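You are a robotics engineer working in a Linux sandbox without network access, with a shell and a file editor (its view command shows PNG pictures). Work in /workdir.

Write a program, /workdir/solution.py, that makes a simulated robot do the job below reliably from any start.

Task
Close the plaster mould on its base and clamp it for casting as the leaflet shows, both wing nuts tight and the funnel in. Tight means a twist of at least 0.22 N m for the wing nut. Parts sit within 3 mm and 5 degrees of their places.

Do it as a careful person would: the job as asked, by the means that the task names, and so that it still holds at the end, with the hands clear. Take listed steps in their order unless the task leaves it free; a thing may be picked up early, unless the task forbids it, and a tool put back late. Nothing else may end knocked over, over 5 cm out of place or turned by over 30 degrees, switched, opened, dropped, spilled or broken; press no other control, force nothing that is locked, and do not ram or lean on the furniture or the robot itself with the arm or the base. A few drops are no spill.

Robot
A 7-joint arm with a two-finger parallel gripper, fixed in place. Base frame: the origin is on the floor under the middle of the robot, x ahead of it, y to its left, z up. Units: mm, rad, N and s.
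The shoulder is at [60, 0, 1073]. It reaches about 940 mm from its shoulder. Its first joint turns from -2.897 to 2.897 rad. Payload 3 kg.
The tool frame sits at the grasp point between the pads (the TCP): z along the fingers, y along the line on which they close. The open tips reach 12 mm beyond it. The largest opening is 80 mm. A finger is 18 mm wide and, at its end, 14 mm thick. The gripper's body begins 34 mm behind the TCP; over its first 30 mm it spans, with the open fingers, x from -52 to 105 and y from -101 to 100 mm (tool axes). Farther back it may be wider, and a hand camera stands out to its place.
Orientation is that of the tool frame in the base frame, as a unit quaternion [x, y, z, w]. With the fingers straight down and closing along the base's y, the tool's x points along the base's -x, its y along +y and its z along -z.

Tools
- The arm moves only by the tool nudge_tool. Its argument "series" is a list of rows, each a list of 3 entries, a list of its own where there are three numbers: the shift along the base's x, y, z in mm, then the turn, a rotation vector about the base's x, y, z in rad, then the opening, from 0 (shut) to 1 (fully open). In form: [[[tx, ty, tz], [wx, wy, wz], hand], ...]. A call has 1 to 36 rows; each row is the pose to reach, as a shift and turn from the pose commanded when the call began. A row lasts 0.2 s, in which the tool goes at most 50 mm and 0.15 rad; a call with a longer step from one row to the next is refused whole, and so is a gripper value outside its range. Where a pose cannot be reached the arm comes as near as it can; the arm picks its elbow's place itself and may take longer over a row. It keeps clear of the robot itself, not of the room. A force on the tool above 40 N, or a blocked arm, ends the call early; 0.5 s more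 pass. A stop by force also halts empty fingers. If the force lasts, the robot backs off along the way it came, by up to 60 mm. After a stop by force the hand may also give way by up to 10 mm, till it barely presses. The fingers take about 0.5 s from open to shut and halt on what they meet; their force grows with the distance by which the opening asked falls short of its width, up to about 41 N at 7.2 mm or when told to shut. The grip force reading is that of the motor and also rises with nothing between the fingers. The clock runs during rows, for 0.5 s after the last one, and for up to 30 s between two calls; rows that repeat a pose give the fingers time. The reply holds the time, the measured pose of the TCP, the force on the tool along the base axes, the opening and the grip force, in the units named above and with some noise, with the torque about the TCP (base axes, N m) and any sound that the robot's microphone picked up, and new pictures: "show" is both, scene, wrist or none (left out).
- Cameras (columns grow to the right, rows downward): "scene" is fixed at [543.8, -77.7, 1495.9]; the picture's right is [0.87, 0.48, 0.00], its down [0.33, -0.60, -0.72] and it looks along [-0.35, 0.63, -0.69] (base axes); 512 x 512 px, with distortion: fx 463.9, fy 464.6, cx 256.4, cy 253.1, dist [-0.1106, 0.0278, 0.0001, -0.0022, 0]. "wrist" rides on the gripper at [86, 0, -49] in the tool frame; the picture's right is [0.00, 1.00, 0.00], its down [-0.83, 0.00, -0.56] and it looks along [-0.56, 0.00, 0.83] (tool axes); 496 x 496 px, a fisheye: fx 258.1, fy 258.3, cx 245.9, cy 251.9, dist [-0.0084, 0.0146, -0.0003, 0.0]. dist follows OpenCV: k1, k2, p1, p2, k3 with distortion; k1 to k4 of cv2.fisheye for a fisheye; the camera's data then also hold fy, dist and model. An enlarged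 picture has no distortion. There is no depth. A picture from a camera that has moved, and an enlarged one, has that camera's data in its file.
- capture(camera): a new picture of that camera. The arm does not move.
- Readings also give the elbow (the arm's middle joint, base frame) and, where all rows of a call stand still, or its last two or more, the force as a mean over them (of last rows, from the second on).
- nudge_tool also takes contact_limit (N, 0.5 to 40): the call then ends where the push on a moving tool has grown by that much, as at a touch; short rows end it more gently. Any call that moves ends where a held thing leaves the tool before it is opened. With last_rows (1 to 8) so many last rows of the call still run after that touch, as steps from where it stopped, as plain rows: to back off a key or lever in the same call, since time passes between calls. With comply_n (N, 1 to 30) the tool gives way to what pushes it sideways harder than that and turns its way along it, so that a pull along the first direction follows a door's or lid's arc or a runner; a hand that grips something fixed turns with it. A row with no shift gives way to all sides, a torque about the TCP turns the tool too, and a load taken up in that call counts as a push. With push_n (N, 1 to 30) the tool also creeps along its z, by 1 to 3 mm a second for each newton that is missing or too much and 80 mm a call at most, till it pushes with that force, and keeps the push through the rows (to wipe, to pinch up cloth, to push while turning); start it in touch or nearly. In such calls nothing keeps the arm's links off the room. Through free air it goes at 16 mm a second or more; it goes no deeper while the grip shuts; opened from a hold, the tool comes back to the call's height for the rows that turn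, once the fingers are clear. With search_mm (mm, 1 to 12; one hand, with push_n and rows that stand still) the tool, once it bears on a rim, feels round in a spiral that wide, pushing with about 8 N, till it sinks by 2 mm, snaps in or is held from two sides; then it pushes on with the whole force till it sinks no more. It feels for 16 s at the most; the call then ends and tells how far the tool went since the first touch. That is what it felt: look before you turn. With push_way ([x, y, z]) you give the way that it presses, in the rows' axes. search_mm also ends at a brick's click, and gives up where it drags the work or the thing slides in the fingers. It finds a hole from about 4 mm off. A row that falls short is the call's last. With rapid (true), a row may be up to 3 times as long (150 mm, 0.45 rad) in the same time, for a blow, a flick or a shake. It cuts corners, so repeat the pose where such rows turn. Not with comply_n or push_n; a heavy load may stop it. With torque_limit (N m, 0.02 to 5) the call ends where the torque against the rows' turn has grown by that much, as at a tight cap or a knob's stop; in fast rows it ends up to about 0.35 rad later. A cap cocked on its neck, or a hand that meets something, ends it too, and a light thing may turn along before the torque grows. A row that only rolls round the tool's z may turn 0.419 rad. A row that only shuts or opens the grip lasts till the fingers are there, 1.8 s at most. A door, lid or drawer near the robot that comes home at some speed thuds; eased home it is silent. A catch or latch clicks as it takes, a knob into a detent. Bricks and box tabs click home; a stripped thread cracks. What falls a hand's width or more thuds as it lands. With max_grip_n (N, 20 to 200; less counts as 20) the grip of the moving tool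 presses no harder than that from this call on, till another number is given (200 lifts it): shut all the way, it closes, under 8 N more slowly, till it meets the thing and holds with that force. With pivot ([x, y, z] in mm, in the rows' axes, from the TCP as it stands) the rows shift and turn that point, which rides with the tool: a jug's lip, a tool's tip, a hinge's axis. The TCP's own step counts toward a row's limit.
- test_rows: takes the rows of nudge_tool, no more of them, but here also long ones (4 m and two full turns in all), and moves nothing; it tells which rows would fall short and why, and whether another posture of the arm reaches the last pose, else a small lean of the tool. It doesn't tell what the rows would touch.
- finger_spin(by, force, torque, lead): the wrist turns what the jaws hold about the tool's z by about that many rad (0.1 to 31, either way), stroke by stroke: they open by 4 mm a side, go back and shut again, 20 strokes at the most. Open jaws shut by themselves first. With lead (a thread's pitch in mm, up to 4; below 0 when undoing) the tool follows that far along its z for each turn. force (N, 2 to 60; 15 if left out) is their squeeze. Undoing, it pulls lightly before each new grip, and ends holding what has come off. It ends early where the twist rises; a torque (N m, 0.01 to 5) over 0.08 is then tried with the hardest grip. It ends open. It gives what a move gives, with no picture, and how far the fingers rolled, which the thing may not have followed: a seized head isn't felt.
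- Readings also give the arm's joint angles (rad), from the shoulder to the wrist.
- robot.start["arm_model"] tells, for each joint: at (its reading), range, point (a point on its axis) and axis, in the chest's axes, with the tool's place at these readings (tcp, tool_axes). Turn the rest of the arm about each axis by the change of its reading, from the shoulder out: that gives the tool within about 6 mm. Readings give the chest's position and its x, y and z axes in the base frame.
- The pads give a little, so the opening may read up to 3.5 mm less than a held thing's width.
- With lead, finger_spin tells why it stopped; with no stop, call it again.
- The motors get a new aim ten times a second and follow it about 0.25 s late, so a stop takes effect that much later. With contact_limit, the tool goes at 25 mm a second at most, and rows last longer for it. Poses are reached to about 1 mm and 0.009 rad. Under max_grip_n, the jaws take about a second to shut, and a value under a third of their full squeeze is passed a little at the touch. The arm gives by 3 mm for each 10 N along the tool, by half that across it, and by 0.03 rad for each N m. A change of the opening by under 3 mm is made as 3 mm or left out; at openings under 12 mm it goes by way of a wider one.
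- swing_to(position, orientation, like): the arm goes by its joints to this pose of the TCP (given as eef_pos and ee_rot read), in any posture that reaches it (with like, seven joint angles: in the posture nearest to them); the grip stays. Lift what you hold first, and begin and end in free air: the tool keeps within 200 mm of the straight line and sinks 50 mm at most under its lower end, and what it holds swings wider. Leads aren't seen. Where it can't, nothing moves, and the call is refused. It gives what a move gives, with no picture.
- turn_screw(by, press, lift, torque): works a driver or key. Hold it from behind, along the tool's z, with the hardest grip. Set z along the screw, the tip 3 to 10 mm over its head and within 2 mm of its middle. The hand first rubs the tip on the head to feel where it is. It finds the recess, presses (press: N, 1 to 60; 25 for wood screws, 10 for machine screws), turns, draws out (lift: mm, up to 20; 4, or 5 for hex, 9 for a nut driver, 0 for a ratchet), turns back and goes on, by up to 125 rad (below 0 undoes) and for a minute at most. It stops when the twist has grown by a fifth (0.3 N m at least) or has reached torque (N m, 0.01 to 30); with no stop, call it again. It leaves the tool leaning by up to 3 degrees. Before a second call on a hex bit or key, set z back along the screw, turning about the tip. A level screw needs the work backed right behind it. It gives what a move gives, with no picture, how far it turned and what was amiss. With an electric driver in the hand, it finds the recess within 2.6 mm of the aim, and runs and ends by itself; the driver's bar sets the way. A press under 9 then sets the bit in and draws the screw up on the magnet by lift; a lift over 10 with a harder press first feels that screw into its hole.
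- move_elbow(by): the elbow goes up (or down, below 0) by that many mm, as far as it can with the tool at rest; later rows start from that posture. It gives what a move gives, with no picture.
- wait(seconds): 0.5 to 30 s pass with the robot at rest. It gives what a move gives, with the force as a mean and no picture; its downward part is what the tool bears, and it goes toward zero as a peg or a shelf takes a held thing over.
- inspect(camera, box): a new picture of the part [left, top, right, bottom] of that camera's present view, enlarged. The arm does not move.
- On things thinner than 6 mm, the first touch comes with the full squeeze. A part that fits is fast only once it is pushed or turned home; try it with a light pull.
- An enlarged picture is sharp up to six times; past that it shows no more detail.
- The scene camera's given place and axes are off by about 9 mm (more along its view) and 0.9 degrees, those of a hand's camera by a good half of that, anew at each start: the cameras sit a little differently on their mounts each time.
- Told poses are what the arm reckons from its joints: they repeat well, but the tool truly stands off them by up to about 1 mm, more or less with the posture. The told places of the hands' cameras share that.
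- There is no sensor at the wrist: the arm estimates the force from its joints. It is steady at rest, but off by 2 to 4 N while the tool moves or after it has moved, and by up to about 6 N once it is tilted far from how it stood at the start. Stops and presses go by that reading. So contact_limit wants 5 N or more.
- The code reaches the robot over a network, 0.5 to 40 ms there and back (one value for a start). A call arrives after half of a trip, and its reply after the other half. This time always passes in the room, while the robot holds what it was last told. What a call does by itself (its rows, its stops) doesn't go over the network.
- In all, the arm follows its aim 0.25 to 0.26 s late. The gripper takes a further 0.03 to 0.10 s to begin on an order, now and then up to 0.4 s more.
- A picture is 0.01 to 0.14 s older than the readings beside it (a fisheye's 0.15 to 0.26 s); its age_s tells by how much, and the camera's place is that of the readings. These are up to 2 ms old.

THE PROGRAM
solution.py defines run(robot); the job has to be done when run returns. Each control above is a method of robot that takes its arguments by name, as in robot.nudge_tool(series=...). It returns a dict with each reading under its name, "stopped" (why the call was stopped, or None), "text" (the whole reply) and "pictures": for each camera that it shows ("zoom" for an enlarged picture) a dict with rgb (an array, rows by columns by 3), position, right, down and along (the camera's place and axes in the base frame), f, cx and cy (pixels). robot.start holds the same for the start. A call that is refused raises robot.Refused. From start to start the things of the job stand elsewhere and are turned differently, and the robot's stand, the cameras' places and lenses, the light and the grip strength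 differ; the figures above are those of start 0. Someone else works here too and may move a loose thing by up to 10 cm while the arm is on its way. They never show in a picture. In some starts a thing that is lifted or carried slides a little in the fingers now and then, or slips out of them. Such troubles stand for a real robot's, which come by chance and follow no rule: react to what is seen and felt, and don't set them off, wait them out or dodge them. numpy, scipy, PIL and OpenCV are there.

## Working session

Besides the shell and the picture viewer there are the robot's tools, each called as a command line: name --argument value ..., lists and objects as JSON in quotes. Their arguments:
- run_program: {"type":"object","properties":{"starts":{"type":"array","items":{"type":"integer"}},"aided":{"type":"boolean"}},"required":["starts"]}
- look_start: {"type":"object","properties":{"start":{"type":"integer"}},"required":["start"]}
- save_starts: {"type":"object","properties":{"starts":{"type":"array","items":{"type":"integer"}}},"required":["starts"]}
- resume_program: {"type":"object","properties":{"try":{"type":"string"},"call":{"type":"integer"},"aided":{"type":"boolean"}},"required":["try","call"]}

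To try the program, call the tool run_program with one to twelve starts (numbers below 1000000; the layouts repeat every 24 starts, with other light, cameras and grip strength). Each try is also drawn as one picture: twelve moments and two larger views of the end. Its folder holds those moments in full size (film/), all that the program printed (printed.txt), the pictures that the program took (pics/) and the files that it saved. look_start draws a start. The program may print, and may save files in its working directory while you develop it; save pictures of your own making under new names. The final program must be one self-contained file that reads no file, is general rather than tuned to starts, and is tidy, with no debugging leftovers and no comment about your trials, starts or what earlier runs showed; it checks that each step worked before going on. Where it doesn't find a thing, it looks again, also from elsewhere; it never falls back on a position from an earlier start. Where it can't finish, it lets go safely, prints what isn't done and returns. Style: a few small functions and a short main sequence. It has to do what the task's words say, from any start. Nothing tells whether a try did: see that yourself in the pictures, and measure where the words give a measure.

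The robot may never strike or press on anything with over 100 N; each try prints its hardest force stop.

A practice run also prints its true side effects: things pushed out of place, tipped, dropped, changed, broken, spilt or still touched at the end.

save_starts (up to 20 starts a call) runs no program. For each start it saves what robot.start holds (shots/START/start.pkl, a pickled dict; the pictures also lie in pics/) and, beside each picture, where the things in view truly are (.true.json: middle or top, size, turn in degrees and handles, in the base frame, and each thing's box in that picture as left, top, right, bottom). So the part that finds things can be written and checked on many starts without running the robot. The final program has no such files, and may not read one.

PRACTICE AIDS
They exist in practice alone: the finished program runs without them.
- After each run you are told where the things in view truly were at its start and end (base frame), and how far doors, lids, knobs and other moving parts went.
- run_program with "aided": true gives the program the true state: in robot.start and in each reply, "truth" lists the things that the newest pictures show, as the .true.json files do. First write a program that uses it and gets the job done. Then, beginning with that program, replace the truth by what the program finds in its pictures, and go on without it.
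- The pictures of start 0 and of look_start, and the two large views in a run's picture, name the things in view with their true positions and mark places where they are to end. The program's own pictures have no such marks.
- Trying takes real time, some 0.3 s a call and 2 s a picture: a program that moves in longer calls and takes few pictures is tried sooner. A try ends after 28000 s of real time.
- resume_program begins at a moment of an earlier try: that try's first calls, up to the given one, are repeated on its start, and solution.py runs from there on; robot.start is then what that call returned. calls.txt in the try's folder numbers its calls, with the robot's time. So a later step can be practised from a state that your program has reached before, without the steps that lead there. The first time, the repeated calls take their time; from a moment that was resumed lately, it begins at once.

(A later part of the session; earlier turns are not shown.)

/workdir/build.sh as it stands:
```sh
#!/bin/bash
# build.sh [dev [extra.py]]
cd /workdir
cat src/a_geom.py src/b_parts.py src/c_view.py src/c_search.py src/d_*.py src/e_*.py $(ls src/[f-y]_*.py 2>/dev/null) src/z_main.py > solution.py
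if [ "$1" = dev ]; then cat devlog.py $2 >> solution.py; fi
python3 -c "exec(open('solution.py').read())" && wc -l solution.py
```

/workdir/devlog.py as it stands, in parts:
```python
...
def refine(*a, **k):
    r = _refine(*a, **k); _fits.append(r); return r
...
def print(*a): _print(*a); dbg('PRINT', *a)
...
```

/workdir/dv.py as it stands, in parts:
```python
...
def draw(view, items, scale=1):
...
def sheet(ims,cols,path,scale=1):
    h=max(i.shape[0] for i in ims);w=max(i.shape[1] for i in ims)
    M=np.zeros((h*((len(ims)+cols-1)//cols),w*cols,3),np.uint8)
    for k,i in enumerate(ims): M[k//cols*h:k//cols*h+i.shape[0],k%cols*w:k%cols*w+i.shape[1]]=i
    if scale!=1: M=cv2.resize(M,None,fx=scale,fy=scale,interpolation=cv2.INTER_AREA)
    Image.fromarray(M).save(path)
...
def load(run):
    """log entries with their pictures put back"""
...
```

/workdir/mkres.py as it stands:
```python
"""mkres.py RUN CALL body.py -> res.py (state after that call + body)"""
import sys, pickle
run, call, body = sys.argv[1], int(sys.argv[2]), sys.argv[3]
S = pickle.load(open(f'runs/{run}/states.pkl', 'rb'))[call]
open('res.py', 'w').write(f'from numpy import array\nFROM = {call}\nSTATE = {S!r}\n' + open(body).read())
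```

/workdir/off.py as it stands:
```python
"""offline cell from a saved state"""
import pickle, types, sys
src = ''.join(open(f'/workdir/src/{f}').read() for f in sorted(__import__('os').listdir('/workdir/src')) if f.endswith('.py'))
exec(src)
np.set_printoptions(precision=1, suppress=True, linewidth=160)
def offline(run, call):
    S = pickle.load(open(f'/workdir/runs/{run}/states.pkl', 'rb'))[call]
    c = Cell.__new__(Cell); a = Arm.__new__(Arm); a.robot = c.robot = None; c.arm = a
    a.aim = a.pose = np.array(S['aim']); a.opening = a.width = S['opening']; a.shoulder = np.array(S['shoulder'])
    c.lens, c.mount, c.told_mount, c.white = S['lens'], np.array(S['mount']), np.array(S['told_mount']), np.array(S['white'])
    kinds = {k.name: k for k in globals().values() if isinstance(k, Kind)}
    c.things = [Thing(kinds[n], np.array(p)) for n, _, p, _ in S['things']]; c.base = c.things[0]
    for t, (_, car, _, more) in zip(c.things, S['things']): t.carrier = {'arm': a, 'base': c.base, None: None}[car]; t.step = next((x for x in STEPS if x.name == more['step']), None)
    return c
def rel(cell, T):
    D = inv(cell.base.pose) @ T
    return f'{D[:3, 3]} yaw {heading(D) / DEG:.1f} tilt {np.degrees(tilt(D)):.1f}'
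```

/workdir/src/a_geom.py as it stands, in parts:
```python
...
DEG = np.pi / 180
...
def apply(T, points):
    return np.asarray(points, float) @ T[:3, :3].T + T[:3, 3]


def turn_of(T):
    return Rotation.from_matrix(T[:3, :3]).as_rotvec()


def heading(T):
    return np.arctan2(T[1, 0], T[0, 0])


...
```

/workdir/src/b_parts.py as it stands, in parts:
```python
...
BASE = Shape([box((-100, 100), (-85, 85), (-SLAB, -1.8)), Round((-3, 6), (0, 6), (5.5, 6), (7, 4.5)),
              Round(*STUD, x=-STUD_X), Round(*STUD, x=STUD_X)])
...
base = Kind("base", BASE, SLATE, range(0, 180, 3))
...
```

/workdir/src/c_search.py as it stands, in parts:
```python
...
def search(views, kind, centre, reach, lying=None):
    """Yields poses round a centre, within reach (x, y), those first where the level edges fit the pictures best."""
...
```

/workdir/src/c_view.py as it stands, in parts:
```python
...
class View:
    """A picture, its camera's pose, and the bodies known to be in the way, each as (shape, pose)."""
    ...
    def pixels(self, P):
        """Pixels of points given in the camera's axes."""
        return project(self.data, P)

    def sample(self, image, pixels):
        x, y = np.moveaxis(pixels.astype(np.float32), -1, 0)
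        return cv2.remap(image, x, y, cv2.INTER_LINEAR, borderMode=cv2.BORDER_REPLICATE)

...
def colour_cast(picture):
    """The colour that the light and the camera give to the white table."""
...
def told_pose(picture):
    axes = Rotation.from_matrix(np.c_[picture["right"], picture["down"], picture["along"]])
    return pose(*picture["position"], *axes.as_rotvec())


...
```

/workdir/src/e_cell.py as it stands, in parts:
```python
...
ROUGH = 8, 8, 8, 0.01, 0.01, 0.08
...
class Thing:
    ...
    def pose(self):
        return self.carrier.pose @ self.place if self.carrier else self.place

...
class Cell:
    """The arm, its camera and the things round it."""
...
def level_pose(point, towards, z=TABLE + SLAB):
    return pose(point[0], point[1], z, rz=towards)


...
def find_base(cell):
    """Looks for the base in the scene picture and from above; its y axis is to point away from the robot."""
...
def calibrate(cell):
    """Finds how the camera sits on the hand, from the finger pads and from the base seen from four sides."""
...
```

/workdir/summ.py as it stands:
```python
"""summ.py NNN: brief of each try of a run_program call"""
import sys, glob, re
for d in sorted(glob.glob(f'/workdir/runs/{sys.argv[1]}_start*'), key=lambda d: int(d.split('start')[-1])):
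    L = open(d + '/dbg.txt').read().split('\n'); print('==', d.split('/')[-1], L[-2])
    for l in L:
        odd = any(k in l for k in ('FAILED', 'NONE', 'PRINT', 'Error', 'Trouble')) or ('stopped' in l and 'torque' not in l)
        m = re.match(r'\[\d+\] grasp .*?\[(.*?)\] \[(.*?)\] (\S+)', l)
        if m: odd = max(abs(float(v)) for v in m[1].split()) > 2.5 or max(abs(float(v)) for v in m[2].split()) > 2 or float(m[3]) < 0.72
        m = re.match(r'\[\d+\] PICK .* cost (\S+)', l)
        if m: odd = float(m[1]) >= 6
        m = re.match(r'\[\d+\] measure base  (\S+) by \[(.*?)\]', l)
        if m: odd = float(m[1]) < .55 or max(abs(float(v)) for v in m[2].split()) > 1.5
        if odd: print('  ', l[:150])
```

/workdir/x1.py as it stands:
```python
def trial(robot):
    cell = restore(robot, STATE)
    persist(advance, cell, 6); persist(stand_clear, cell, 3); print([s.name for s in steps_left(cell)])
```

```bash
cd /workdir && python3 mkres.py 018_start9 169 x1.py && ./build.sh dev res.py && (nohup python3 mc.py 2 3 5 6 > mc3.txt 2>&1 &) ; head -c 600 res.py | tail -c 200
```

```text
1521 solution.py
160017, 0.7715346486590723, 3.682257480616995e-07, 691.270753688308], [-0.7715346486582619, 0.6361873041159167, -1.2222501717238804e-06, 772.3233795987035], [-1.1772689027799143e-06, 4.934811185466266
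```

resume_program --try "018_start9" --call 169

```text
start 9: the program ran to its end; ended at 1001 s after 278 calls; force stops 0; side effects: none; picture: runs/023_start9/film.png
truly, at the start (base frame, mm): plaster foot plug middle [246.0, 605.0, 761.0], turned 90.0 degrees; plaster mould half middle [375.0, 792.0, 802.0], turned -102.0 degrees; plaster mould half middle [557.0, 657.0, 802.0], turned -47.0 degrees; mould yoke middle [623.0, 304.0, 773.0], turned 43.0 degrees; mould yoke middle [567.0, 429.0, 773.0], turned 94.0 degrees; plaster collar middle [143.0, 704.0, 763.0], turned -76.0 degrees; clamp bar middle [368.0, 456.0, 758.0], turned -35.0 degrees; slip funnel middle [261.0, 749.0, 788.0], turned 119.0 degrees; wing nut middle [291.0, 695.0, 791.0], turned 29.0 degrees; wing nut middle [314.0, 653.0, 791.0], turned 29.0 degrees; casting base middle [467.0, 566.0, 835.0], turned -45.0 degrees; funnel rest middle [285.0, 706.0, 768.0], turned -61.0 degrees
truly, at the end (base frame, mm): plaster mould half middle [454.0, 553.0, 820.0], turned 135.0 degrees; plaster mould half middle [480.0, 580.0, 820.0], turned -45.0 degrees; mould yoke middle [495.0, 538.0, 864.0], turned 136.0 degrees; mould yoke middle [438.0, 596.0, 864.0], turned 135.0 degrees; plaster collar middle [467.0, 566.0, 881.0], turned -76.0 degrees; clamp bar middle [466.0, 566.0, 902.0], turned -45.0 degrees; slip funnel middle [466.0, 566.0, 918.0], turned -46.0 degrees; wing nut middle [522.0, 510.0, 921.0], turned 78.0 degrees; wing nut middle [412.0, 621.0, 921.0], turned 74.0 degrees; casting base middle [467.0, 566.0, 835.0], turned -45.0 degrees; funnel rest middle [285.0, 706.0, 768.0], turned -61.0 degrees; leaflet middle [700.0, 765.0, 883.0], turned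 -51.0 degrees
truly, parts that move: spares box back clip turns from 0 (shut) to 120 (open) degrees: 0 at the start, 0 to 0 on the way, 0 at the end
[]
```

```bash
cd /workdir && grep -E "PICK|PUT|PRINT|ANYHOW|grasp|FAILED|LOW|cpu|Error" runs/023_start9/dbg.txt | cut -c1-150; cat mc3.txt
```

```text
[182] ANYHOW wing nut 3 reach 27 score 0.80 next 0.35 [-236.4  -84.8   -9. ] yaw 147.6 tilt 90.3 9s 
[182] PICK wing nut cost 0.0 lean 0 w 40 [-168.6  -46.1   33.7] yaw -16.1 tilt 0.1 room 8 spare 97 twist 50
[192] grasp wing nut [-0.2 -0.   1.6] [-0.2  0.3 -0. ] 0.82 w 39.4 
[276] PICK wing nut cost 5.7 lean 0 w 40 [-245.6  -98.7   -2.5] yaw 57.6 tilt 44.8 room 12 spare 136 twist 116
[283] PUT wing nut [-260.1 -122.4  -16.2] yaw 16.8 tilt 12.0 tool [-260.2 -126.1    0.8] yaw -92.4 tilt 33.6 room 6
[286] grasp wing nut [0.5 0.  0.4] [ 0.2  0.3 -0. ] 0.82 w 37.8 
[303] ANYHOW wing nut 3 reach 27 score 0.79 next 0.42 [-260.2 -124.3  -19.1] yaw -69.8 tilt 0.3 8s 
[303] PICK wing nut cost 0.0 lean 0 w 18 [-260.2 -124.2   -5.1] yaw -69.8 tilt 0.3 room 16 spare 115 twist -13
[310] PUT wing nut [-260.  -120.   -18.1] yaw -39.8 tilt 0.0 tool [-260.  -120.    -4.1] yaw -39.8 tilt 0.0 room 18
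[313] grasp wing nut [ 0.4 -0.  -1.7] [-0.3 -0.7  0.1] 0.85 w 17.2 
[318] PICK wing nut cost 0.0 lean 0 w 40 [-260.4 -120.6    2.9] yaw 50.2 tilt 0.0 room 13 spare 114 twist 107
[328] grasp wing nut [-0.3 -0.1 -0.8] [ 0.1 -0.1  0. ] 0.81 w 39.4 
[426] PICK funnel cost 0.0 lean 0 w 56 [-273.6  -17.2   50.6] yaw -150.6 tilt 0.0 room 30 spare 24 twist -91
[438] grasp funnel [ 0.4 -0.1 -0.6] [0.1 0.2 0. ] 0.77 w 55.4 
[447] PRINT []
[447] cpu 44
```

```bash
cd /workdir && sed -i "s/'FAILED', 'NONE'/'FAILED', 'LOW', 'ANYHOW', 'DROP'/" summ.py && ./build.sh dev && cat mc3.txt
```

```text
1515 solution.py
```

run_program --starts '[24,25,28,29,30,32,34]'

```text
start 24: the program ran to its end; ended at 907 s after 416 calls; force stops 0; side effects: none; picture: runs/024_start24/film.png
truly, at the start (base frame, mm): plaster foot plug middle [211.0, 754.0, 761.0], turned 126.0 degrees; plaster mould half middle [134.0, 823.0, 802.0], turned -173.0 degrees; plaster mould half middle [542.0, 385.0, 802.0], turned 162.0 degrees; mould yoke middle [319.0, 344.0, 773.0], turned -7.0 degrees; mould yoke middle [403.0, 405.0, 773.0], turned 25.0 degrees; plaster collar middle [-13.0, 642.0, 763.0], turned 72.0 degrees; clamp bar middle [139.0, 497.0, 758.0], turned -46.0 degrees; slip funnel middle [51.0, 730.0, 788.0], turned 148.0 degrees; wing nut middle [104.0, 697.0, 791.0], turned 58.0 degrees; wing nut middle [144.0, 671.0, 791.0], turned 58.0 degrees; casting base middle [255.0, 566.0, 835.0], turned -45.0 degrees; funnel rest middle [94.0, 703.0, 768.0], turned -32.0 degrees
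truly, at the end (base frame, mm): plaster mould half middle [240.0, 552.0, 820.0], turned 133.0 degrees; plaster mould half middle [268.0, 578.0, 820.0], turned -47.0 degrees; mould yoke middle [282.0, 536.0, 864.0], turned 133.0 degrees; mould yoke middle [227.0, 595.0, 864.0], turned -47.0 degrees; plaster collar middle [254.0, 566.0, 881.0], turned -5.0 degrees; clamp bar middle [254.0, 565.0, 902.0], turned -47.0 degrees; slip funnel middle [254.0, 565.0, 918.0], turned 133.0 degrees; wing nut middle [200.0, 622.0, 921.0], turned -99.0 degrees; wing nut middle [307.0, 508.0, 921.0], turned 76.0 degrees; casting base middle [254.0, 565.0, 835.0], turned -47.0 degrees; funnel rest middle [94.0, 703.0, 768.0], turned -32.0 degrees; leaflet middle [471.0, 782.0, 883.0], turned -45.0 degrees
truly, parts that move: spares box back clip turns from 0 (shut) to 120 (open) degrees: 0 at the start, 0 to 0 on the way, 0 at the end
The mould is closed and clamped, and the funnel is in.

start 25: the program ran to its end; ended at 816 s after 369 calls; force stops 0; side effects: none; picture: runs/024_start25/film.png
truly, at the start (base frame, mm): plaster foot plug middle [427.0, 661.0, 761.0], turned -130.0 degrees; plaster mould half middle [289.0, 748.0, 802.0], turned 176.0 degrees; plaster mould half middle [647.0, 397.0, 802.0], turned -53.0 degrees; mould yoke middle [488.0, 234.0, 773.0], turned 35.0 degrees; mould yoke middle [552.0, 318.0, 773.0], turned -149.0 degrees; plaster collar middle [201.0, 468.0, 763.0], turned 48.0 degrees; clamp bar middle [327.0, 340.0, 758.0], turned 148.0 degrees; slip funnel middle [152.0, 624.0, 788.0], turned 148.0 degrees; wing nut middle [205.0, 592.0, 791.0], turned 58.0 degrees; wing nut middle [246.0, 567.0, 791.0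], turned 58.0 degrees; casting base middle [396.0, 495.0, 835.0], turned -45.0 degrees; funnel rest middle [195.0, 598.0, 768.0], turned -32.0 degrees
truly, at the end (base frame, mm): plaster mould half middle [383.0, 482.0, 820.0], turned 135.0 degrees; plaster mould half middle [409.0, 509.0, 820.0], turned -45.0 degrees; mould yoke middle [426.0, 467.0, 864.0], turned 135.0 degrees; mould yoke middle [367.0, 525.0, 864.0], turned 135.0 degrees; plaster collar middle [396.0, 495.0, 881.0], turned -13.0 degrees; clamp bar middle [396.0, 495.0, 902.0], turned 135.0 degrees; slip funnel middle [397.0, 495.0, 918.0], turned 135.0 degrees; wing nut middle [341.0, 550.0, 921.0], turned 75.0 degrees; wing nut middle [451.0, 440.0, 921.0], turned -95.0 degrees; casting base middle [396.0, 495.0, 835.0], turned -45.0 degrees; funnel rest middle [195.0, 598.0, 768.0], turned -32.0 degrees; leaflet middle [598.0, 758.0, 883.0], turned -59.0 degrees
truly, parts that move: spares box back clip turns from 0 (shut) to 120 (open) degrees: 0 at the start, 0 to 0 on the way, 0 at the end; tool box back clip turns from 0 (shut) to 120 (open) degrees: 0 at the start, 0 to 0 on the way, 0 at the end
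The mould is closed and clamped, and the funnel is in.

start 28: the program ran to its end; ended at 2652 s after 718 calls; force stops 0; side effects: none; picture: runs/024_start28/film.png
truly, at the start (base frame, mm): plaster foot plug middle [168.0, 567.0, 761.0], turned 150.0 degrees; plaster mould half middle [235.0, 784.0, 802.0], turned -72.0 degrees; plaster mould half middle [662.0, 341.0, 802.0], turned -54.0 degrees; mould yoke middle [452.0, 352.0, 773.0], turned 14.0 degrees; mould yoke middle [577.0, 448.0, 773.0], turned 160.0 degrees; plaster collar middle [61.0, 653.0, 763.0], turned 34.0 degrees; clamp bar middle [280.0, 427.0, 758.0], turned -40.0 degrees; slip funnel middle [134.0, 729.0, 788.0], turned 142.0 degrees; wing nut middle [183.0, 691.0, 791.0], turned 52.0 degrees; wing nut middle [221.0, 661.0, 791.0], turned 52.0 degrees; red picture tile middle [622.0, 106.0, 757.0], turned 140.0 degrees; blue picture tile middle [686.0, 177.0, 757.0], turned -140.0 degrees
truly, at the end (base frame, mm): plaster foot plug middle [168.0, 567.0, 761.0], turned 150.0 degrees; plaster mould half middle [235.0, 784.0, 802.0], turned -72.0 degrees; plaster mould half middle [662.0, 341.0, 802.0], turned -54.0 degrees; mould yoke middle [452.0, 352.0, 773.0], turned 14.0 degrees; mould yoke middle [577.0, 448.0, 773.0], turned 160.0 degrees; plaster collar middle [61.0, 653.0, 763.0], turned 34.0 degrees; clamp bar middle [280.0, 427.0, 758.0], turned -40.0 degrees; slip funnel middle [134.0, 729.0, 788.0], turned 142.0 degrees; wing nut middle [183.0, 691.0, 791.0], turned 52.0 degrees; wing nut middle [221.0, 661.0, 791.0], turned 52.0 degrees; leaflet middle [558.0, 786.0, 883.0], turned -48.0 degrees; casting base middle [361.0, 530.0,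 835.0], turned -45.0 degrees; funnel rest middle [174.0, 698.0, 768.0], turned -38.0 degrees; tool box back clip middle [616.0, 1015.0, 836.0], turned to 0.0 degrees (shut 0.0, open 120.0)
truly, parts that move: spares box back clip turns from 0 (shut) to 120 (open) degrees: 0 at the start, 0 to 0 on the way, 0 at the end; tool box back clip turns from 0 (shut) to 120 (open) degrees: 0 at the start, 0 to 0 on the way, 0 at the end
Trouble: the yoke is not found.
Trouble: the yoke is not found.
Trouble: the yoke is not found.
Trouble: the yoke is not found.
Trouble: the yoke is not found.
Trouble: the yoke is not found.
Trouble: the yoke is not found.
Trouble: the yoke is not found.
Trouble: the yoke is not found.
Trouble: the yoke is not found.
Trouble: the collar is not found.
Trouble: the collar is not found.
Not done: foot plug, rear half, front half, first yoke, second yoke, collar, clamp bar, first wing nut, second wing nut, funnel

start 29: the program ran to its end; ended at 898 s after 424 calls; force stops 0; side effects: none; picture: runs/024_start29/film.png
truly, at the start (base frame, mm): plaster foot plug middle [125.0, 560.0, 761.0], turned -54.0 degrees; plaster mould half middle [216.0, 852.0, 802.0], turned -62.0 degrees; plaster mould half middle [575.0, 358.0, 802.0], turned 69.0 degrees; mould yoke middle [521.0, 464.0, 773.0], turned 28.0 degrees; mould yoke middle [422.0, 337.0, 773.0], turned -93.0 degrees; plaster collar middle [265.0, 742.0, 763.0], turned -14.0 degrees; clamp bar middle [244.0, 453.0, 758.0], turned -48.0 degrees; slip funnel middle [126.0, 769.0, 788.0], turned 131.0 degrees; wing nut middle [167.0, 723.0, 791.0], turned 41.0 degrees; wing nut middle [198.0, 687.0, 791.0], turned 41.0 degrees; casting base middle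 [325.0, 566.0, 835.0], turned -45.0 degrees; funnel rest middle [159.0, 732.0, 768.0], turned -49.0 degrees
truly, at the end (base frame, mm): plaster mould half middle [339.0, 579.0, 820.0], turned -45.0 degrees; plaster mould half middle [312.0, 552.0, 820.0], turned 135.0 degrees; mould yoke middle [297.0, 594.0, 864.0], turned 135.0 degrees; mould yoke middle [354.0, 537.0, 864.0], turned -45.0 degrees; plaster collar middle [325.0, 566.0, 881.0], turned -103.0 degrees; clamp bar middle [325.0, 566.0, 902.0], turned -44.0 degrees; slip funnel middle [325.0, 566.0, 918.0], turned 135.0 degrees; wing nut middle [270.0, 621.0, 921.0], turned -19.0 degrees; wing nut middle [380.0, 510.0, 921.0], turned 70.0 degrees; casting base middle [325.0, 566.0, 835.0], turned -45.0 degrees; leaflet middle [545.0, 763.0, 883.0], turned -53.0 degrees; funnel rest middle [159.0, 732.0, 768.0], turned -49.0 degrees
truly, parts that move: spares box back clip turns from 0 (shut) to 120 (open) degrees: 0 at the start, 0 to 0 on the way, 0 at the end
The mould is closed and clamped, and the funnel is in.

start 30: the program ran to its end; ended at 959 s after 429 calls; force stops 0; side effects: none; picture: runs/024_start30/film.png
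truly, at the start (base frame, mm): plaster foot plug middle [257.0, 572.0, 761.0], turned -49.0 degrees; plaster mould half middle [299.0, 846.0, 802.0], turned 165.0 degrees; plaster mould half middle [674.0, 492.0, 802.0], turned 110.0 degrees; mould yoke middle [601.0, 365.0, 773.0], turned 135.0 degrees; mould yoke middle [504.0, 418.0, 773.0], turned 45.0 degrees; plaster collar middle [107.0, 645.0, 763.0], turned -101.0 degrees; clamp bar middle [396.0, 436.0, 758.0], turned -56.0 degrees; slip funnel middle [211.0, 732.0, 788.0], turned 134.0 degrees; wing nut middle [254.0, 687.0, 791.0], turned 44.0 degrees; wing nut middle [288.0, 653.0, 791.0], turned 44.0 degrees; casting base middle [431.0, 601.0, 835.0], turned -45.0 degrees; funnel rest middle [246.0, 696.0, 768.0], turned -46.0 degrees
truly, at the end (base frame, mm): plaster mould half middle [444.0, 614.0, 820.0], turned -46.0 degrees; plaster mould half middle [418.0, 588.0, 820.0], turned 134.0 degrees; mould yoke middle [460.0, 572.0, 864.0], turned 134.0 degrees; mould yoke middle [403.0, 631.0, 864.0], turned -45.0 degrees; plaster collar middle [431.0, 601.0, 881.0], turned -146.0 degrees; clamp bar middle [432.0, 602.0, 902.0], turned -46.0 degrees; slip funnel middle [432.0, 601.0, 918.0], turned 133.0 degrees; wing nut middle [377.0, 657.0, 921.0], turned -10.0 degrees; wing nut middle [486.0, 545.0, 921.0], turned -97.0 degrees; casting base middle [431.0, 601.0, 835.0], turned -46.0 degrees; funnel rest middle [246.0, 696.0, 768.0], turned -46.0 degrees; leaflet middle [661.0, 807.0, 883.0], turned -43.0 degrees
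truly, parts that move: spares box back clip turns from 0 (shut) to 120 (open) degrees: 0 at the start, 0 to 0 on the way, 0 at the end
Trouble: the part slipped out of the fingers.
The mould is closed and clamped, and the funnel is in.

start 32: the program ran to its end; ended at 24 s after 7 calls; force stops 0; side effects: none; picture: runs/024_start32/film.png
truly, at the start (base frame, mm): plaster foot plug middle [211.0, 802.0, 761.0], turned 19.0 degrees; plaster mould half middle [303.0, 721.0, 802.0], turned 150.0 degrees; plaster mould half middle [513.0, 435.0, 802.0], turned -108.0 degrees; mould yoke middle [560.0, 307.0, 773.0], turned 149.0 degrees; mould yoke middle [595.0, 507.0, 773.0], turned -109.0 degrees; plaster collar middle [143.0, 579.0, 763.0], turned -97.0 degrees; clamp bar middle [285.0, 429.0, 758.0], turned -47.0 degrees; slip funnel middle [133.0, 727.0, 788.0], turned 138.0 degrees; wing nut middle [179.0, 686.0, 791.0], turned 48.0 degrees; wing nut middle [214.0, 654.0, 791.0], turned 48.0 degrees; red picture tile middle [622.0, 106.0, 757.0], turned 140.0 degrees; blue picture tile middle [686.0, 177.0, 757.0], turned -140.0 degrees; casting base middle [361.0, 530.0, 835.0], turned -45.0 degrees; orange picture tile middle [693.0, 42.0, 757.0], turned 55.0 degrees
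truly, at the end (base frame, mm): plaster foot plug middle [211.0, 802.0, 761.0], turned 19.0 degrees; plaster mould half middle [303.0, 721.0, 802.0], turned 150.0 degrees; plaster mould half middle [513.0, 435.0, 802.0], turned -108.0 degrees; mould yoke middle [560.0, 307.0, 773.0], turned 149.0 degrees; mould yoke middle [595.0, 507.0, 773.0], turned -109.0 degrees; plaster collar middle [143.0, 579.0, 763.0], turned -97.0 degrees; clamp bar middle [285.0, 429.0, 758.0], turned -47.0 degrees; slip funnel middle [133.0, 727.0, 788.0], turned 138.0 degrees; wing nut middle [179.0, 686.0, 791.0], turned 48.0 degrees; wing nut middle [214.0, 654.0, 791.0], turned 48.0 degrees
Trouble: the arm did not get through (the arm fell short).
Trouble: the arm did not get through (the arm fell short).
Trouble: the arm did not get through (the arm fell short).
Not done: foot plug, rear half, front half, first yoke, second yoke, collar, clamp bar, first wing nut, second wing nut, funnel

start 34: the program ran to its end; ended at 904 s after 408 calls; force stops 0; side effects: none; picture: runs/024_start34/film.png
truly, at the start (base frame, mm): plaster foot plug middle [240.0, 768.0, 761.0], turned -28.0 degrees; plaster mould half middle [345.0, 700.0, 802.0], turned 70.0 degrees; plaster mould half middle [694.0, 450.0, 802.0], turned 26.0 degrees; mould yoke middle [522.0, 400.0, 773.0], turned -79.0 degrees; mould yoke middle [548.0, 234.0, 773.0], turned 76.0 degrees; plaster collar middle [105.0, 663.0, 763.0], turned -122.0 degrees; clamp bar middle [342.0, 344.0, 758.0], turned 143.0 degrees; slip funnel middle [219.0, 680.0, 788.0], turned 131.0 degrees; wing nut middle [260.0, 634.0, 791.0], turned 41.0 degrees; wing nut middle [292.0, 598.0, 791.0], turned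 41.0 degrees; casting base middle [396.0, 495.0, 835.0], turned -45.0 degrees; funnel rest middle [252.0, 643.0, 768.0], turned -49.0 degrees
truly, at the end (base frame, mm): plaster mould half middle [409.0, 508.0, 820.0], turned -45.0 degrees; plaster mould half middle [383.0, 482.0, 820.0], turned 135.0 degrees; mould yoke middle [367.0, 524.0, 864.0], turned 135.0 degrees; mould yoke middle [425.0, 466.0, 864.0], turned -45.0 degrees; plaster collar middle [397.0, 496.0, 881.0], turned -107.0 degrees; clamp bar middle [397.0, 495.0, 902.0], turned 135.0 degrees; slip funnel middle [397.0, 495.0, 918.0], turned 130.0 degrees; wing nut middle [451.0, 440.0, 921.0], turned -103.0 degrees; wing nut middle [341.0, 550.0, 921.0], turned 158.0 degrees; casting base middle [396.0, 495.0, 835.0], turned -45.0 degrees; funnel rest middle [252.0, 643.0, 768.0], turned -48.0 degrees; leaflet middle [570.0, 751.0, 883.0], turned -52.0 degrees
truly, parts that move: spares box back clip turns from 0 (shut) to 120 (open) degrees: 0 at the start, 0 to 0 on the way, 0 at the end; roller box back clip turns from 0 (shut) to 120 (open) degrees: 0 at the start, 0 to 0 on the way, 0 at the end
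The mould is closed and clamped, and the funnel is in.
```

```bash
cd /workdir; cat runs/024_start32/dbg.txt | cut -c1-220; head -50 runs/024_start28/dbg.txt | cut -c1-130; cat mc3.txt
```

```text
[0] fit base 1 0.30 [145.9  18.2 766.8] yaw 144.8 tilt 0.4 LOW
[2]    stopped: fell short ["out of reach, approached as far as the arm can: row 11 (row 11: the arm would meet the robot's body; short by 4.0 mm and 0.017 rad)"]
[2] PRINT Trouble: the arm did not get through (the arm fell short).
[2] fit base 1 0.30 [145.9  18.2 766.8] yaw 144.8 tilt 0.4 LOW
[4]    stopped: fell short ["out of reach, approached as far as the arm can: row 2 (row 2: the arm would meet the robot's body; short by 23.0 mm and 0.052 rad)"]
[4] PRINT Trouble: the arm did not get through (the arm fell short).
[4] fit base 1 0.30 [145.9  18.2 766.8] yaw 144.8 tilt 0.4 LOW
[6]    stopped: fell short ["out of reach, approached as far as the arm can: row 1 (row 1: the arm would meet the robot's body; short by 32.0 mm and 0.07 rad)"]
[6] PRINT Trouble: the arm did not get through (the arm fell short).
[7] PRINT Not done: foot plug, rear half, front half, first yoke, second yoke, collar, clamp bar, first wing nut, second wing nut, funnel
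[7] cpu 15
[0] fit base 1 0.74 [358.8 517.4 772.7] yaw 135.2 tilt 0.7 
[3] fit base 1 0.68 [366.8 531.1 752.7] yaw -45.4 tilt 0.1 
[19] fit leaflet 3 0.58 [-42.1 318.3 -18. ] yaw -2.3 tilt 0.0 LOW
[19] fit bar 3 0.43 [  17.7 -128.6  -18. ] yaw 4.0 tilt 0.0 LOW
[19] fit rest 3 0.62 [-249.4  -14.   -18. ] yaw 6.3 tilt 0.0 LOW
[19] fit mould half 3 0.53 [-275.3   71.3  -18. ] yaw -25.7 tilt 0.0 LOW
[19] fit mould half 3 0.45 [341.4  54.5 -18. ] yaw -9.6 tilt 0.0 LOW
[19] fit yoke 3 0.49 [185.8 -60.1 -18. ] yaw 59.8 tilt 0.0 LOW
[19] fit yoke 3 0.27 [214.5  98.3 -18. ] yaw 18.8 tilt 0.0 LOW
[19] fit collar 3 0.45 [-293.8 -123.6  -18. ] yaw -0.0 tilt 0.0 LOW
[19] fit plug 3 0.49 [-165.9 -108.2  -18. ] yaw -0.0 tilt 0.0 LOW
[19] fit funnel 3 0.46 [-296.2  -20.8   12. ] yaw 6.3 tilt 0.0 LOW
[19] fit wing nut 3 0.55 [-189.    -7.5   12. ] yaw 100.7 tilt 0.0 LOW
[19] fit wing nut 3 0.53 [-238.4  -13.    12. ] yaw 105.2 tilt 0.0 LOW
[21] fit bar 4 0.48 [  15.2 -128.7  -18. ] yaw 4.5 tilt 0.0 LOW
[21] fit mould half 4 0.37 [340.4  56.7 -18. ] yaw -11.8 tilt 0.0 LOW
[21] fit yoke 4 0.44 [208.   94.6 -18. ] yaw 25.6 tilt 0.0 LOW
[21] fit collar 4 0.38 [-298.9 -122.9  -18. ] yaw -0.0 tilt 0.0 LOW
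[23] fit mould half 5 0.37 [340.4  56.7 -18. ] yaw -11.8 tilt 0.0 LOW
[23] fit yoke 5 0.44 [207.3  95.9 -18. ] yaw 25.4 tilt 0.0 LOW
[23] fit collar 5 0.37 [-302.9 -126.8  -18. ] yaw 0.0 tilt 0.0 LOW
[25] fit mould half 6 0.37 [340.5  56.1 -18. ] yaw -12.0 tilt 0.0 LOW
[25] fit yoke 6 0.42 [210.9  88.2 -18. ] yaw 24.5 tilt 0.0 LOW
[25] fit collar 6 0.37 [-302.9 -126.8  -18. ] yaw 0.0 tilt 0.0 LOW
[27] fit mould half 7 0.37 [340.5  56.1 -18. ] yaw -12.0 tilt 0.0 LOW
[27] fit yoke 7 0.41 [211.   88.2 -18. ] yaw 24.3 tilt 0.0 LOW
[27] fit collar 7 0.41 [-299.8 -123.3  -18. ] yaw 0.0 tilt 0.0 LOW
[29] fit mould half 8 0.37 [340.5  56.1 -18. ] yaw -12.0 tilt 0.0 LOW
[29] fit yoke 8 0.41 [211.   88.2 -18. ] yaw 24.3 tilt 0.0 LOW
[29] fit collar 8 0.44 [-298.6 -123.2  -18. ] yaw -0.0 tilt 0.0 LOW
[31] fit mould half 9 0.46 [340.1  54.9 -18. ] yaw -8.7 tilt 0.0 LOW
[31] fit yoke 9 0.36 [209.7  91.4 -18. ] yaw 24.8 tilt 0.0 LOW
[31] fit collar 9 0.44 [-298.6 -123.2  -18. ] yaw -0.0 tilt 0.0 LOW
[43] ANYHOW yoke 3 reach 44 score 0.51 next 0.48 [210.6  93.3 -22.6] yaw -156.3 tilt 1.5 11s 
[49] ANYHOW yoke 3 reach 44 score 0.56 next 0.48 [211.   91.8 -24.7] yaw -155.2 tilt 1.5 11s 
[55] ANYHOW yoke 3 reach 44 score 0.59 next 0.49 [211.1  93.1 -22.4] yaw -155.9 tilt 2.0 12s 
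[73] ANYHOW yoke 3 reach 44 score 0.52 next 0.51 [229.2 102.8 -22.3] yaw 24.5 tilt 26.0 10s 
[79] ANYHOW yoke 3 reach 44 score 0.57 next 0.49 [210.9  93.5 -22.5] yaw -155.8 tilt 1.3 11s 
[85] ANYHOW yoke 3 reach 44 score 0.52 next 0.45 [207.4  92.6 -22.3] yaw 24.5 tilt 3.5 8s 
[85] PRINT Trouble: the yoke is not found.
[98] ANYHOW yoke 3 reach 44 score 0.53 next 0.44 [209.3  92.6 -23.2] yaw 25.0 tilt 0.1 8s 
[104] ANYHOW yoke 3 reach 44 score 0.56 next 0.51 [208.5  92.9 -25.5] yaw 24.5 tilt 0.5 9s 
[111] ANYHOW yoke 3 reach 44 score 0.57 next 0.48 [210.9  92.4 -22.8] yaw 24.8 tilt 1.4 9s 
[129] ANYHOW yoke 3 reach 44 score 0.54 next 0.53 [226.7 101.5 -17.2] yaw 24.3 tilt 25.6 8s 
[135] ANYHOW yoke 3 reach 44 score 0.57 next 0.51 [210.6  93.  -22.5] yaw 24.0 tilt 0.7 11s 
[141] ANYHOW yoke 3 reach 44 score 0.56 next 0.49 [210.5  91.8 -23.2] yaw 24.4 tilt 0.9 10s 
[141] PRINT Trouble: the yoke is not found.
[154] ANYHOW yoke 3 reach 44 score 0.57 next 0.49 [211.6  92.4 -22.9] yaw -155.6 tilt 1.8 9s 
[160] ANYHOW yoke 3 reach 44 score 0.59 next 0.48 [210.7  92.9 -22.8] yaw -155.2 tilt 1.3 10s 
[166] ANYHOW yoke 3 reach 44 score 0.50 next 0.46 [209.8  93.1 -23.5] yaw 24.7 tilt 1.1 8s 
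```

```bash
cd /workdir && ls runs/024_start28/pics | head -24 | tr '\n' ' '; ls runs/024_start32/pics runs/024_start32 | tr '\n' ' '; cat dv.py | head -40; cat replay.py | head -40
```

```text
000_scene.json 000_scene.png 000_wrist.json 000_wrist.png 004_wrist.json 004_wrist.png 007_zoom.json 007_zoom.png 009_zoom.json 009_zoom.png 012_zoom.json 012_zoom.png 014_zoom.json 014_zoom.png 017_zoom.json 017_zoom.png 020_wrist.json 020_wrist.png 022_wrist.json 022_wrist.png 025_wrist.json 025_wrist.png 028_wrist.json 028_wrist.png runs/024_start32: calls.txt dbg.txt dbg_000_000.jpg dbg_002_001.jpg dbg_004_002.jpg film film.png log.pkl pics printed.txt solution.py states.pkl  runs/024_start32/pics: 000_scene.json 000_scene.png 000_wrist.json 000_wrist.png import pickle, sys, numpy as np, cv2
from PIL import Image
np.set_printoptions(precision=2,suppress=True,linewidth=160)
def draw(view, items, scale=1):
    im=view.data['rgb'].copy()
    if scale!=1: im=cv2.resize(im,None,fx=scale,fy=scale,interpolation=cv2.INTER_CUBIC)
    for shape,T in items:
        Tc=np.linalg.inv(view.camera)@T
        e=view.visible_edges(shape,Tc)
        for u,v in (view.pixels(e[:,:3]@Tc[:3,:3].T+Tc[:3,3])+.5)*scale-.5:
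            cv2.circle(im,(int(round(u*16)),int(round(v*16))),14,(255,0,255),-1,cv2.LINE_AA,4)
    return im
def sheet(ims,cols,path,scale=1):
    h=max(i.shape[0] for i in ims);w=max(i.shape[1] for i in ims)
    M=np.zeros((h*((len(ims)+cols-1)//cols),w*cols,3),np.uint8)
    for k,i in enumerate(ims): M[k//cols*h:k//cols*h+i.shape[0],k%cols*w:k%cols*w+i.shape[1]]=i
    if scale!=1: M=cv2.resize(M,None,fx=scale,fy=scale,interpolation=cv2.INTER_AREA)
    Image.fromarray(M).save(path)
import glob
def load(run):
    """log entries with their pictures put back"""
    L=pickle.load(open(f'runs/{run}/log.pkl','rb'))
    files=sorted(glob.glob(f'runs/{run}/pics/*.png'),key=lambda f:(int(f.split('/')[-1].split('_')[0]),f))
    i=0; last=None
    for n,k,r in L:
        if 'eef_pos' in r: last=r
        r['last']=last
        for c in sorted(r['pictures']):
            assert c in files[i],(c,files[i])
            r['pictures'][c]['rgb']=np.array(Image.open(files[i]).convert('RGB')); r['pictures'][c]['file']=files[i]; i+=1
    return L
"""replay.py RUN...: runs solution.py against the logged replies of a run (same call order), prints dbg."""
import sys, os, dv
class End(BaseException): pass
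class Fake:
    class Refused(Exception): pass
    def __init__(s, L): s.L = L; s.start = L[0][2]; s.i = 0
    def __getattr__(s, name):
        def g(**k):
            s.i += 1
            if s.i >= len(s.L) or s.L[s.i][0] != name: raise End(f'log ends or differs at {s.i}: {name}')
            return s.L[s.i][2]
        return g
for run in sys.argv[1:]:
    os.chdir('/workdir'); L = dv.load(run); G = {}; exec(compile(open('solution.py').read(), 'solution.py', 'exec'), G)
    d = f'/tmp/rp/{run}'; os.system(f'rm -rf {d}; mkdir -p {d}'); os.chdir(d)
    print('==', run); G['run'](Fake(L)); print(open('dbg.txt').read())
    print([(t['centre'], t['yaw']) for n, k, r in L for t in r.get('truth') or [] if t['name'] in ('leaflet',)][:1])
```

```bash
cd /workdir && python3 - <<'E'
import dv, numpy as np
from PIL import Image
f=['024_start32/pics/000_scene.png']+[f'024_start28/pics/{n}.png' for n in ('004_wrist','007_zoom','009_zoom','012_zoom','014_zoom')]
dv.sheet([np.array(Image.open('runs/'+x).convert('RGB').resize((496,496))) for x in f],3,'v/a.png',0.9)
E
```

```text
(no output)
```

View /workdir/v/a.png

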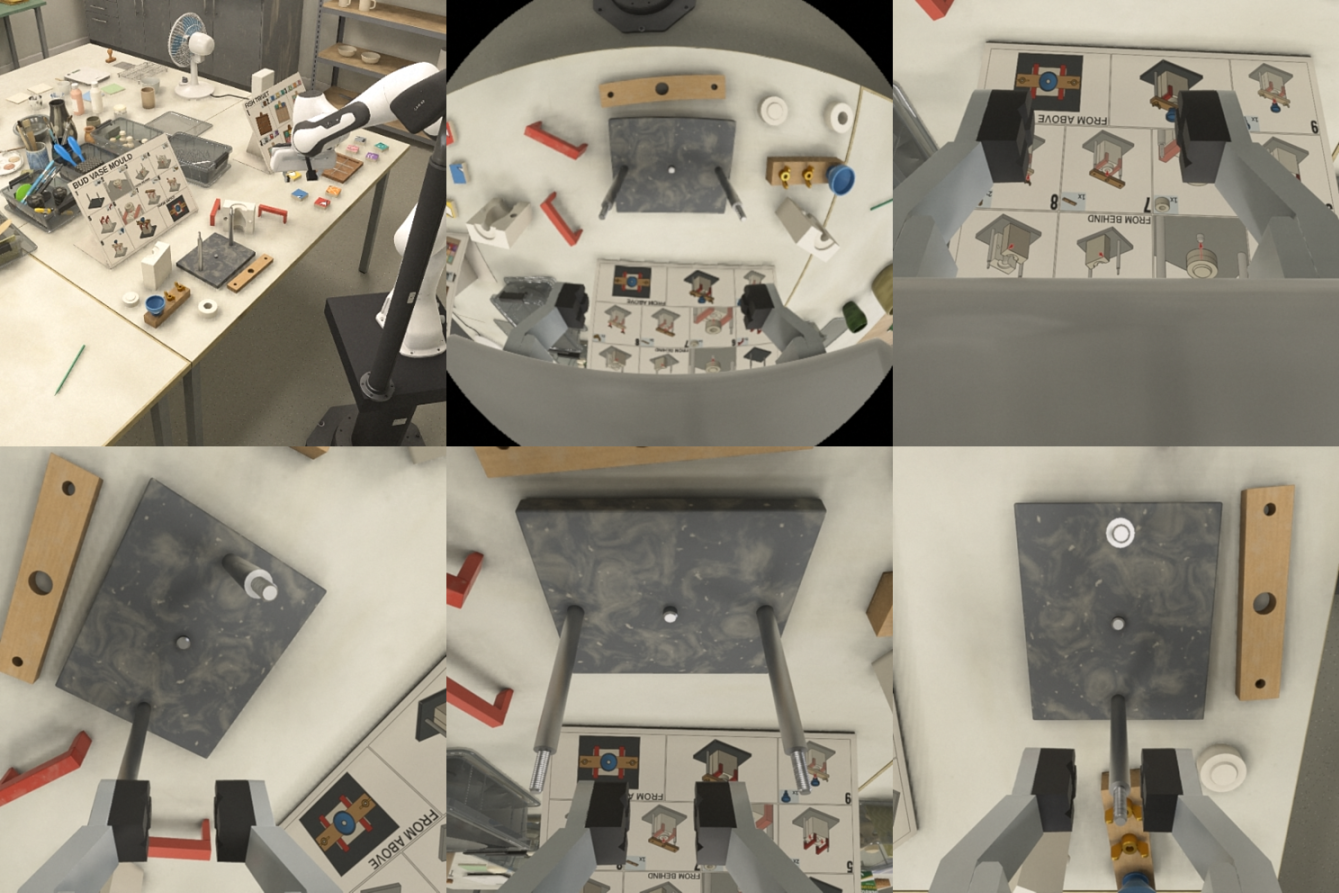

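```bash
cd /workdir && cat > rp.py <<'E'
import dv, off
from off import *
class End(BaseException): pass
class Fake:
    class Refused(Exception): pass
    def __init__(s, L): s.L = L; s.start = L[0][2]; s.i = 0
    def __getattr__(s, name):
        def g(**k):
            s.i += 1
            if s.i >= len(s.L) or s.L[s.i][0] != name: raise End(f'log ends or differs at {s.i}: {name}')
            return s.L[s.i][2]
        return g
def cell_of(run): return Cell(Fake(dv.load(run)))
E
cat > t5.py <<'E'
from rp import *
_fit = off.fit
def fit(links, *a, **k):
    r = _fit(links, *a, **k)
    if links[0][1] is not BASE: print('  fit', len(links), np.round(r[0][:3], 1), np.round(r[0][3:6] / DEG, 2), np.round(r[0][6:11], 2), round(r[1], 2)); last[:] = links, r[0]
    return r
off.fit = fit; last = []
for run in sys.argv[1:]:
    c = cell_of(run); find_base(c); calibrate(c); D = inv(c.told_mount) @ c.mount
    print(run, 'mount', D[:3, 3], turn_of(D) / DEG, 'base', c.base.pose[:3, 3], heading(c.base.pose) / DEG)
    links, x = last
    dv.sheet([dv.draw(v, [(s, v.camera @ w(x))]) for v, s, w in links[:3]], 3, f'v/{run}.png', 0.9)
E
python3 t5.py 024_start24 024_start25 024_start29 024_start30 024_start34 024_start28
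cat > t6.py <<'E'
from rp import *
c = cell_of('024_start32'); sc = c.robot.start['pictures']['scene']; v = View(sc, told_pose(sc), colour_cast(sc))
for T in islice(search([v], base, level_pose(c.arm.shoulder, 0), (900, 900)), 12): r = refine([v], base, T, ROUGH); print(T[:3, 3], r[0][:3, 3], round(r[1], 2))
print(refine([v], base, level_pose((361, 530), -45 * DEG), ROUGH, (20, 12, 8, 5, 3, 2)))
E
python3 t6.py
```

```text
  fit 1 [ 4.3  3.8 -5.2] [] [] 0.68
  fit 5 [-0.5  0.1  0. ] [0.1 0.4 0.2] [-6.6 -3.9 -0.2 -0.  -0. ] 0.8
  fit 5 [-0.1 -0.   0.1] [-0.  0. -0.] [-0. -0. -0.  0. -0.] 0.79
024_start24 mount [ 3.2 -0.6 -6.7] [0.  0.4 0.2] base [254.7 565.6 767.8] -45.08169877289617
  fit 1 [ 3.7 -0.1  0.3] [] [] 0.71
  fit 5 [ 0.6 -0.1  0. ] [-0.1 -0.4 -0.1] [ 2.  -2.8 -0.   0.  -0. ] 0.8
  fit 5 [0.  0.  0.1] [-0. -0.  0.] [ 0.  0. -0. -0.  0.] 0.79
024_start25 mount [ 0.5 -3.4 -1.7] [-0.1 -0.4 -0.1] base [395.7 495.  768. ] -44.95473921229815
  fit 1 [0.5 0.1 1.4] [] [] 0.7
  fit 5 [-0.3  0.4  0. ] [ 0.2  0.1 -0.3] [ 0.4 -1.4  0.5  0.  -0. ] 0.82
  fit 5 [-0.1  0.   0.1] [ 0.   0.  -0.1] [-0.  -0.  -0.1  0.  -0. ] 0.81
024_start29 mount [-0.3 -0.7  1. ] [ 0.2  0.1 -0.4] base [324.8 566.4 768.4] -45.062957809774964
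  fit 1 [ 3.5  2.3 -4.5] [] [] 0.65
  fit 5 [ 0.9 -1.2  0.3] [-0.7 -0.5 -0. ] [-0.3  0.6 -0.7 -0.   0. ] 0.77
  fit 5 [ 0.1 -0.1  0.1] [-0. -0.  0.] [-0. -0. -0. -0.  0.] 0.75
024_start30 mount [ 3.2 -1.6 -5.3] [-0.7 -0.5  0. ] base [431.7 600.6 767.3] -45.1991782707941
  fit 1 [-6.6 -0.8  3.5] [] [] 0.69
  fit 5 [-0.8 -0.7 -0.2] [-0.3  0.  -0. ] [ 0.7  8.4  0.9  0.  -0. ] 0.61
  fit 5 [0.6 0.2 0.5] [ 0.   0.  -0.1] [-0.2  1.  -0.2  0.   0. ] 0.69
024_start34 mount [-1.   3.   6.9] [-0.3  0.  -0.1] base [396.6 494.  768.7] -45.24281193273622
  fit 1 [ 3.5 -1.4  1.6] [] [] 0.41
  fit 5 [ 0.6  0.6 -7.7] [-0.9  0.6 -0.2] [-2.  -3.  -0.8  0.  -0. ] 0.47
  fit 5 [-0.1  0.  -0.6] [-0.1  0.  -0. ] [ 0.1 -0.1 -0.1  0.   0. ] 0.47
024_start28 mount [-0.9 -3.1 -9. ] [-1.   0.7 -0.3] base [363.2 530.3 767.2] -44.78392908638716
[ 378.2 -126.9  768. ] [ 379.4 -127.4  767.2] 0.24
[319.3 -47.4 768. ] [318.4 -46.  768.1] 0.27
[ 534.4 -194.7  768. ] [ 534.7 -195.8  767.9] 0.28
[ 401.8 -141.7  768. ] [ 401.8 -143.   766.2] 0.25
[357.6 -65.  768. ] [359.  -66.  768.1] 0.27
[145.4  20.4 768. ] [145.9  18.2 766.8] 0.3
[201.4 -20.8 768. ] [201.5 -20.4 766.7] 0.29
[ 490.2 -171.1  768. ] [ 489.6 -172.1  767.3] 0.26
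[ 422.4 -156.4  768. ] [ 421.4 -156.5  769.6] 0.27
[410.6 -91.6 768. ] [411.1 -92.  767.3] 0.27
[ 357.6 -112.2  768. ] [ 358.4 -112.5  768.7] 0.25
[180.7  -6.1 768. ] [180.   -5.4 767.4] 0.32
(array([[  0.7,   0.7,  -0. , 362.1],
       [ -0.7,   0.7,  -0. , 530.7],
       [  0. ,   0. ,   1. , 767.2],
       [  0. ,   0. ,   0. ,   1. ]]), np.float64(0.3133925666227268))
```

```bash
cd /workdir && cat > t6.py <<'E'
from rp import *
import glob, json
for f in sorted(glob.glob('shots/*/start.pkl'), key=lambda f: int(f.split('/')[1])) + ['024_start%d' % k for k in (24, 25, 28, 29, 30, 32, 34)]:
    if f[0] == 's':
        st = pickle.load(open(f, 'rb')); tr = [t for g in glob.glob(f[:-9] + 'pics/*.true.json') for t in (lambda j: j if isinstance(j, list) else j.get('things'))(json.load(open(g))) if 'casting' in t['name']]
        xy = tr[0]['centre'][:2] if tr else None
    else: st = cell_of(f).robot.start; xy = {24: (255, 566), 25: (396, 495), 28: (361, 530), 29: (325, 566), 30: (431, 601), 32: (361, 530), 34: (396, 495)}[int(f[9:])]
    sc = st['pictures']['scene']; v = View(sc, told_pose(sc), colour_cast(sc))
    T, s = refine([v], base, level_pose(xy, -45 * DEG), ROUGH, (20, 12, 8, 5, 3, 2))
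    px = v.pixels(apply(inv(v.camera) @ T, BASE.core))[None]
    print(f[:12], xy, round(s, 2), [np.percentile(v.sample(h.astype(np.float32), px), (10, 50, 90)).round(2).tolist() for h in v.hsv[1:]], (100 * colour_cast(sc)).round())
E
python3 t6.py; cat mc3.txt
```

```text
Traceback (most recent call last):
  File "/workdir/t6.py", line 9, in <module>
    T, s = refine([v], base, level_pose(xy, -45 * DEG), ROUGH, (20, 12, 8, 5, 3, 2))
                             ~~~~~~~~~~^^^^^^^^^^^^^^^
  File "<string>", line 846, in level_pose
TypeError: 'NoneType' object is not subscriptable
```

```bash
cd /workdir && ls shots shots/3 shots/3/pics | tr '\n' ' '; python3 -c "
import json,glob
for g in glob.glob('shots/0/pics/*.true.json'): j=json.load(open(g)); print(g, str(j)[:300])"; ps aux | grep mc.py | head -2 | cut -c1-100
```

```text
shots: 0 1 10 11 2 3 4 5 6 7 8 9  shots/3: pics start.pkl  shots/3/pics: 000_scene.json 000_scene.png 000_scene.true.json 000_wrist.json 000_wrist.png 000_wrist.true.json shots/0/pics/000_wrist.true.json {'time_s': 0.0, 'things': [{'name': 'plaster foot plug', 'centre': [211.0, 754.0, 761.0], 'size': [48.0, 48.0, 21.0], 'yaw': 126.0, 'tilt': 0, 'foot_top_z': [750.0, 771.0], 'box': [395, 303, 418, 325]}, {'name': 'plaster mould half', 'centre': [134.0, 823.0, 802.0], 'size': [104.0, 47.0, 105.0], 'ya
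shots/0/pics/000_scene.true.json {'time_s': 0.0, 'things': [{'name': 'plaster foot plug', 'centre': [211.0, 754.0, 761.0], 'size': [48.0, 48.0, 21.0], 'yaw': 126.0, 'tilt': 0, 'foot_top_z': [750.0, 771.0], 'box': [292, 219, 312, 237]}, {'name': 'plaster mould half', 'centre': [134.0, 823.0, 802.0], 'size': [104.0, 47.0, 105.0], 'ya
agent     5455  0.0  0.0   4320  2676 ?        S    17:05   0:00 grep mc.py
```

```bash
cd /workdir && kill 5031; sed -i 's/^    sc = st/    if xy is None: continue\n    sc = st/' t6.py && python3 t6.py
```

```text
shots/1/star [396.0, 495.0] 0.75 [[0.02, 0.06, 0.09], [0.48, 0.53, 0.6]] [104. 102.  94.]
shots/2/star [325.0, 566.0] 0.42 [[0.01, 0.07, 0.11], [0.49, 0.53, 0.64]] [ 99. 103.  98.]
shots/3/star [680.0, 70.0] 0.3 [[0.01, 0.06, 0.09], [0.48, 0.54, 0.85]] [105. 102.  93.]
shots/4/star [361.0, 530.0] 0.77 [[0.03, 0.05, 0.08], [0.5, 0.57, 0.61]] [106. 103.  91.]
shots/5/star [325.0, 566.0] 0.75 [[0.02, 0.07, 0.1], [0.48, 0.53, 0.59]] [107. 102.  92.]
shots/6/star [431.0, 601.0] 0.7 [[0.03, 0.08, 0.1], [0.49, 0.54, 0.59]] [100. 102.  98.]
shots/8/star [361.0, 530.0] 0.43 [[0.02, 0.07, 0.1], [0.5, 0.54, 0.63]] [104. 103.  93.]
shots/9/star [467.0, 566.0] 0.72 [[0.01, 0.06, 0.08], [0.47, 0.52, 0.57]] [105. 103.  92.]
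shots/11/sta [361.0, 530.0] 0.45 [[0.03, 0.07, 0.1], [0.52, 0.56, 0.6]] [100. 103.  97.]
024_start24 (255, 566) 0.7 [[0.04, 0.08, 0.11], [0.46, 0.52, 0.57]] [100. 103.  97.]
024_start25 (396, 495) 0.74 [[0.02, 0.08, 0.11], [0.44, 0.51, 0.59]] [100. 101.  98.]
024_start28 (361, 530) 0.74 [[0.03, 0.08, 0.1], [0.49, 0.53, 0.58]] [104. 103.  93.]
024_start29 (325, 566) 0.47 [[0.04, 0.08, 0.12], [0.5, 0.53, 0.58]] [105. 102.  93.]
024_start30 (431, 601) 0.73 [[0.03, 0.07, 0.1], [0.48, 0.53, 0.57]] [101. 103.  96.]
024_start32 (361, 530) 0.31 [[0.01, 0.03, 0.07], [0.5, 0.57, 0.9]] [108. 102.  90.]
024_start34 (396, 495) 0.75 [[0.03, 0.06, 0.08], [0.45, 0.52, 0.58]] [103. 104.  92.]
```

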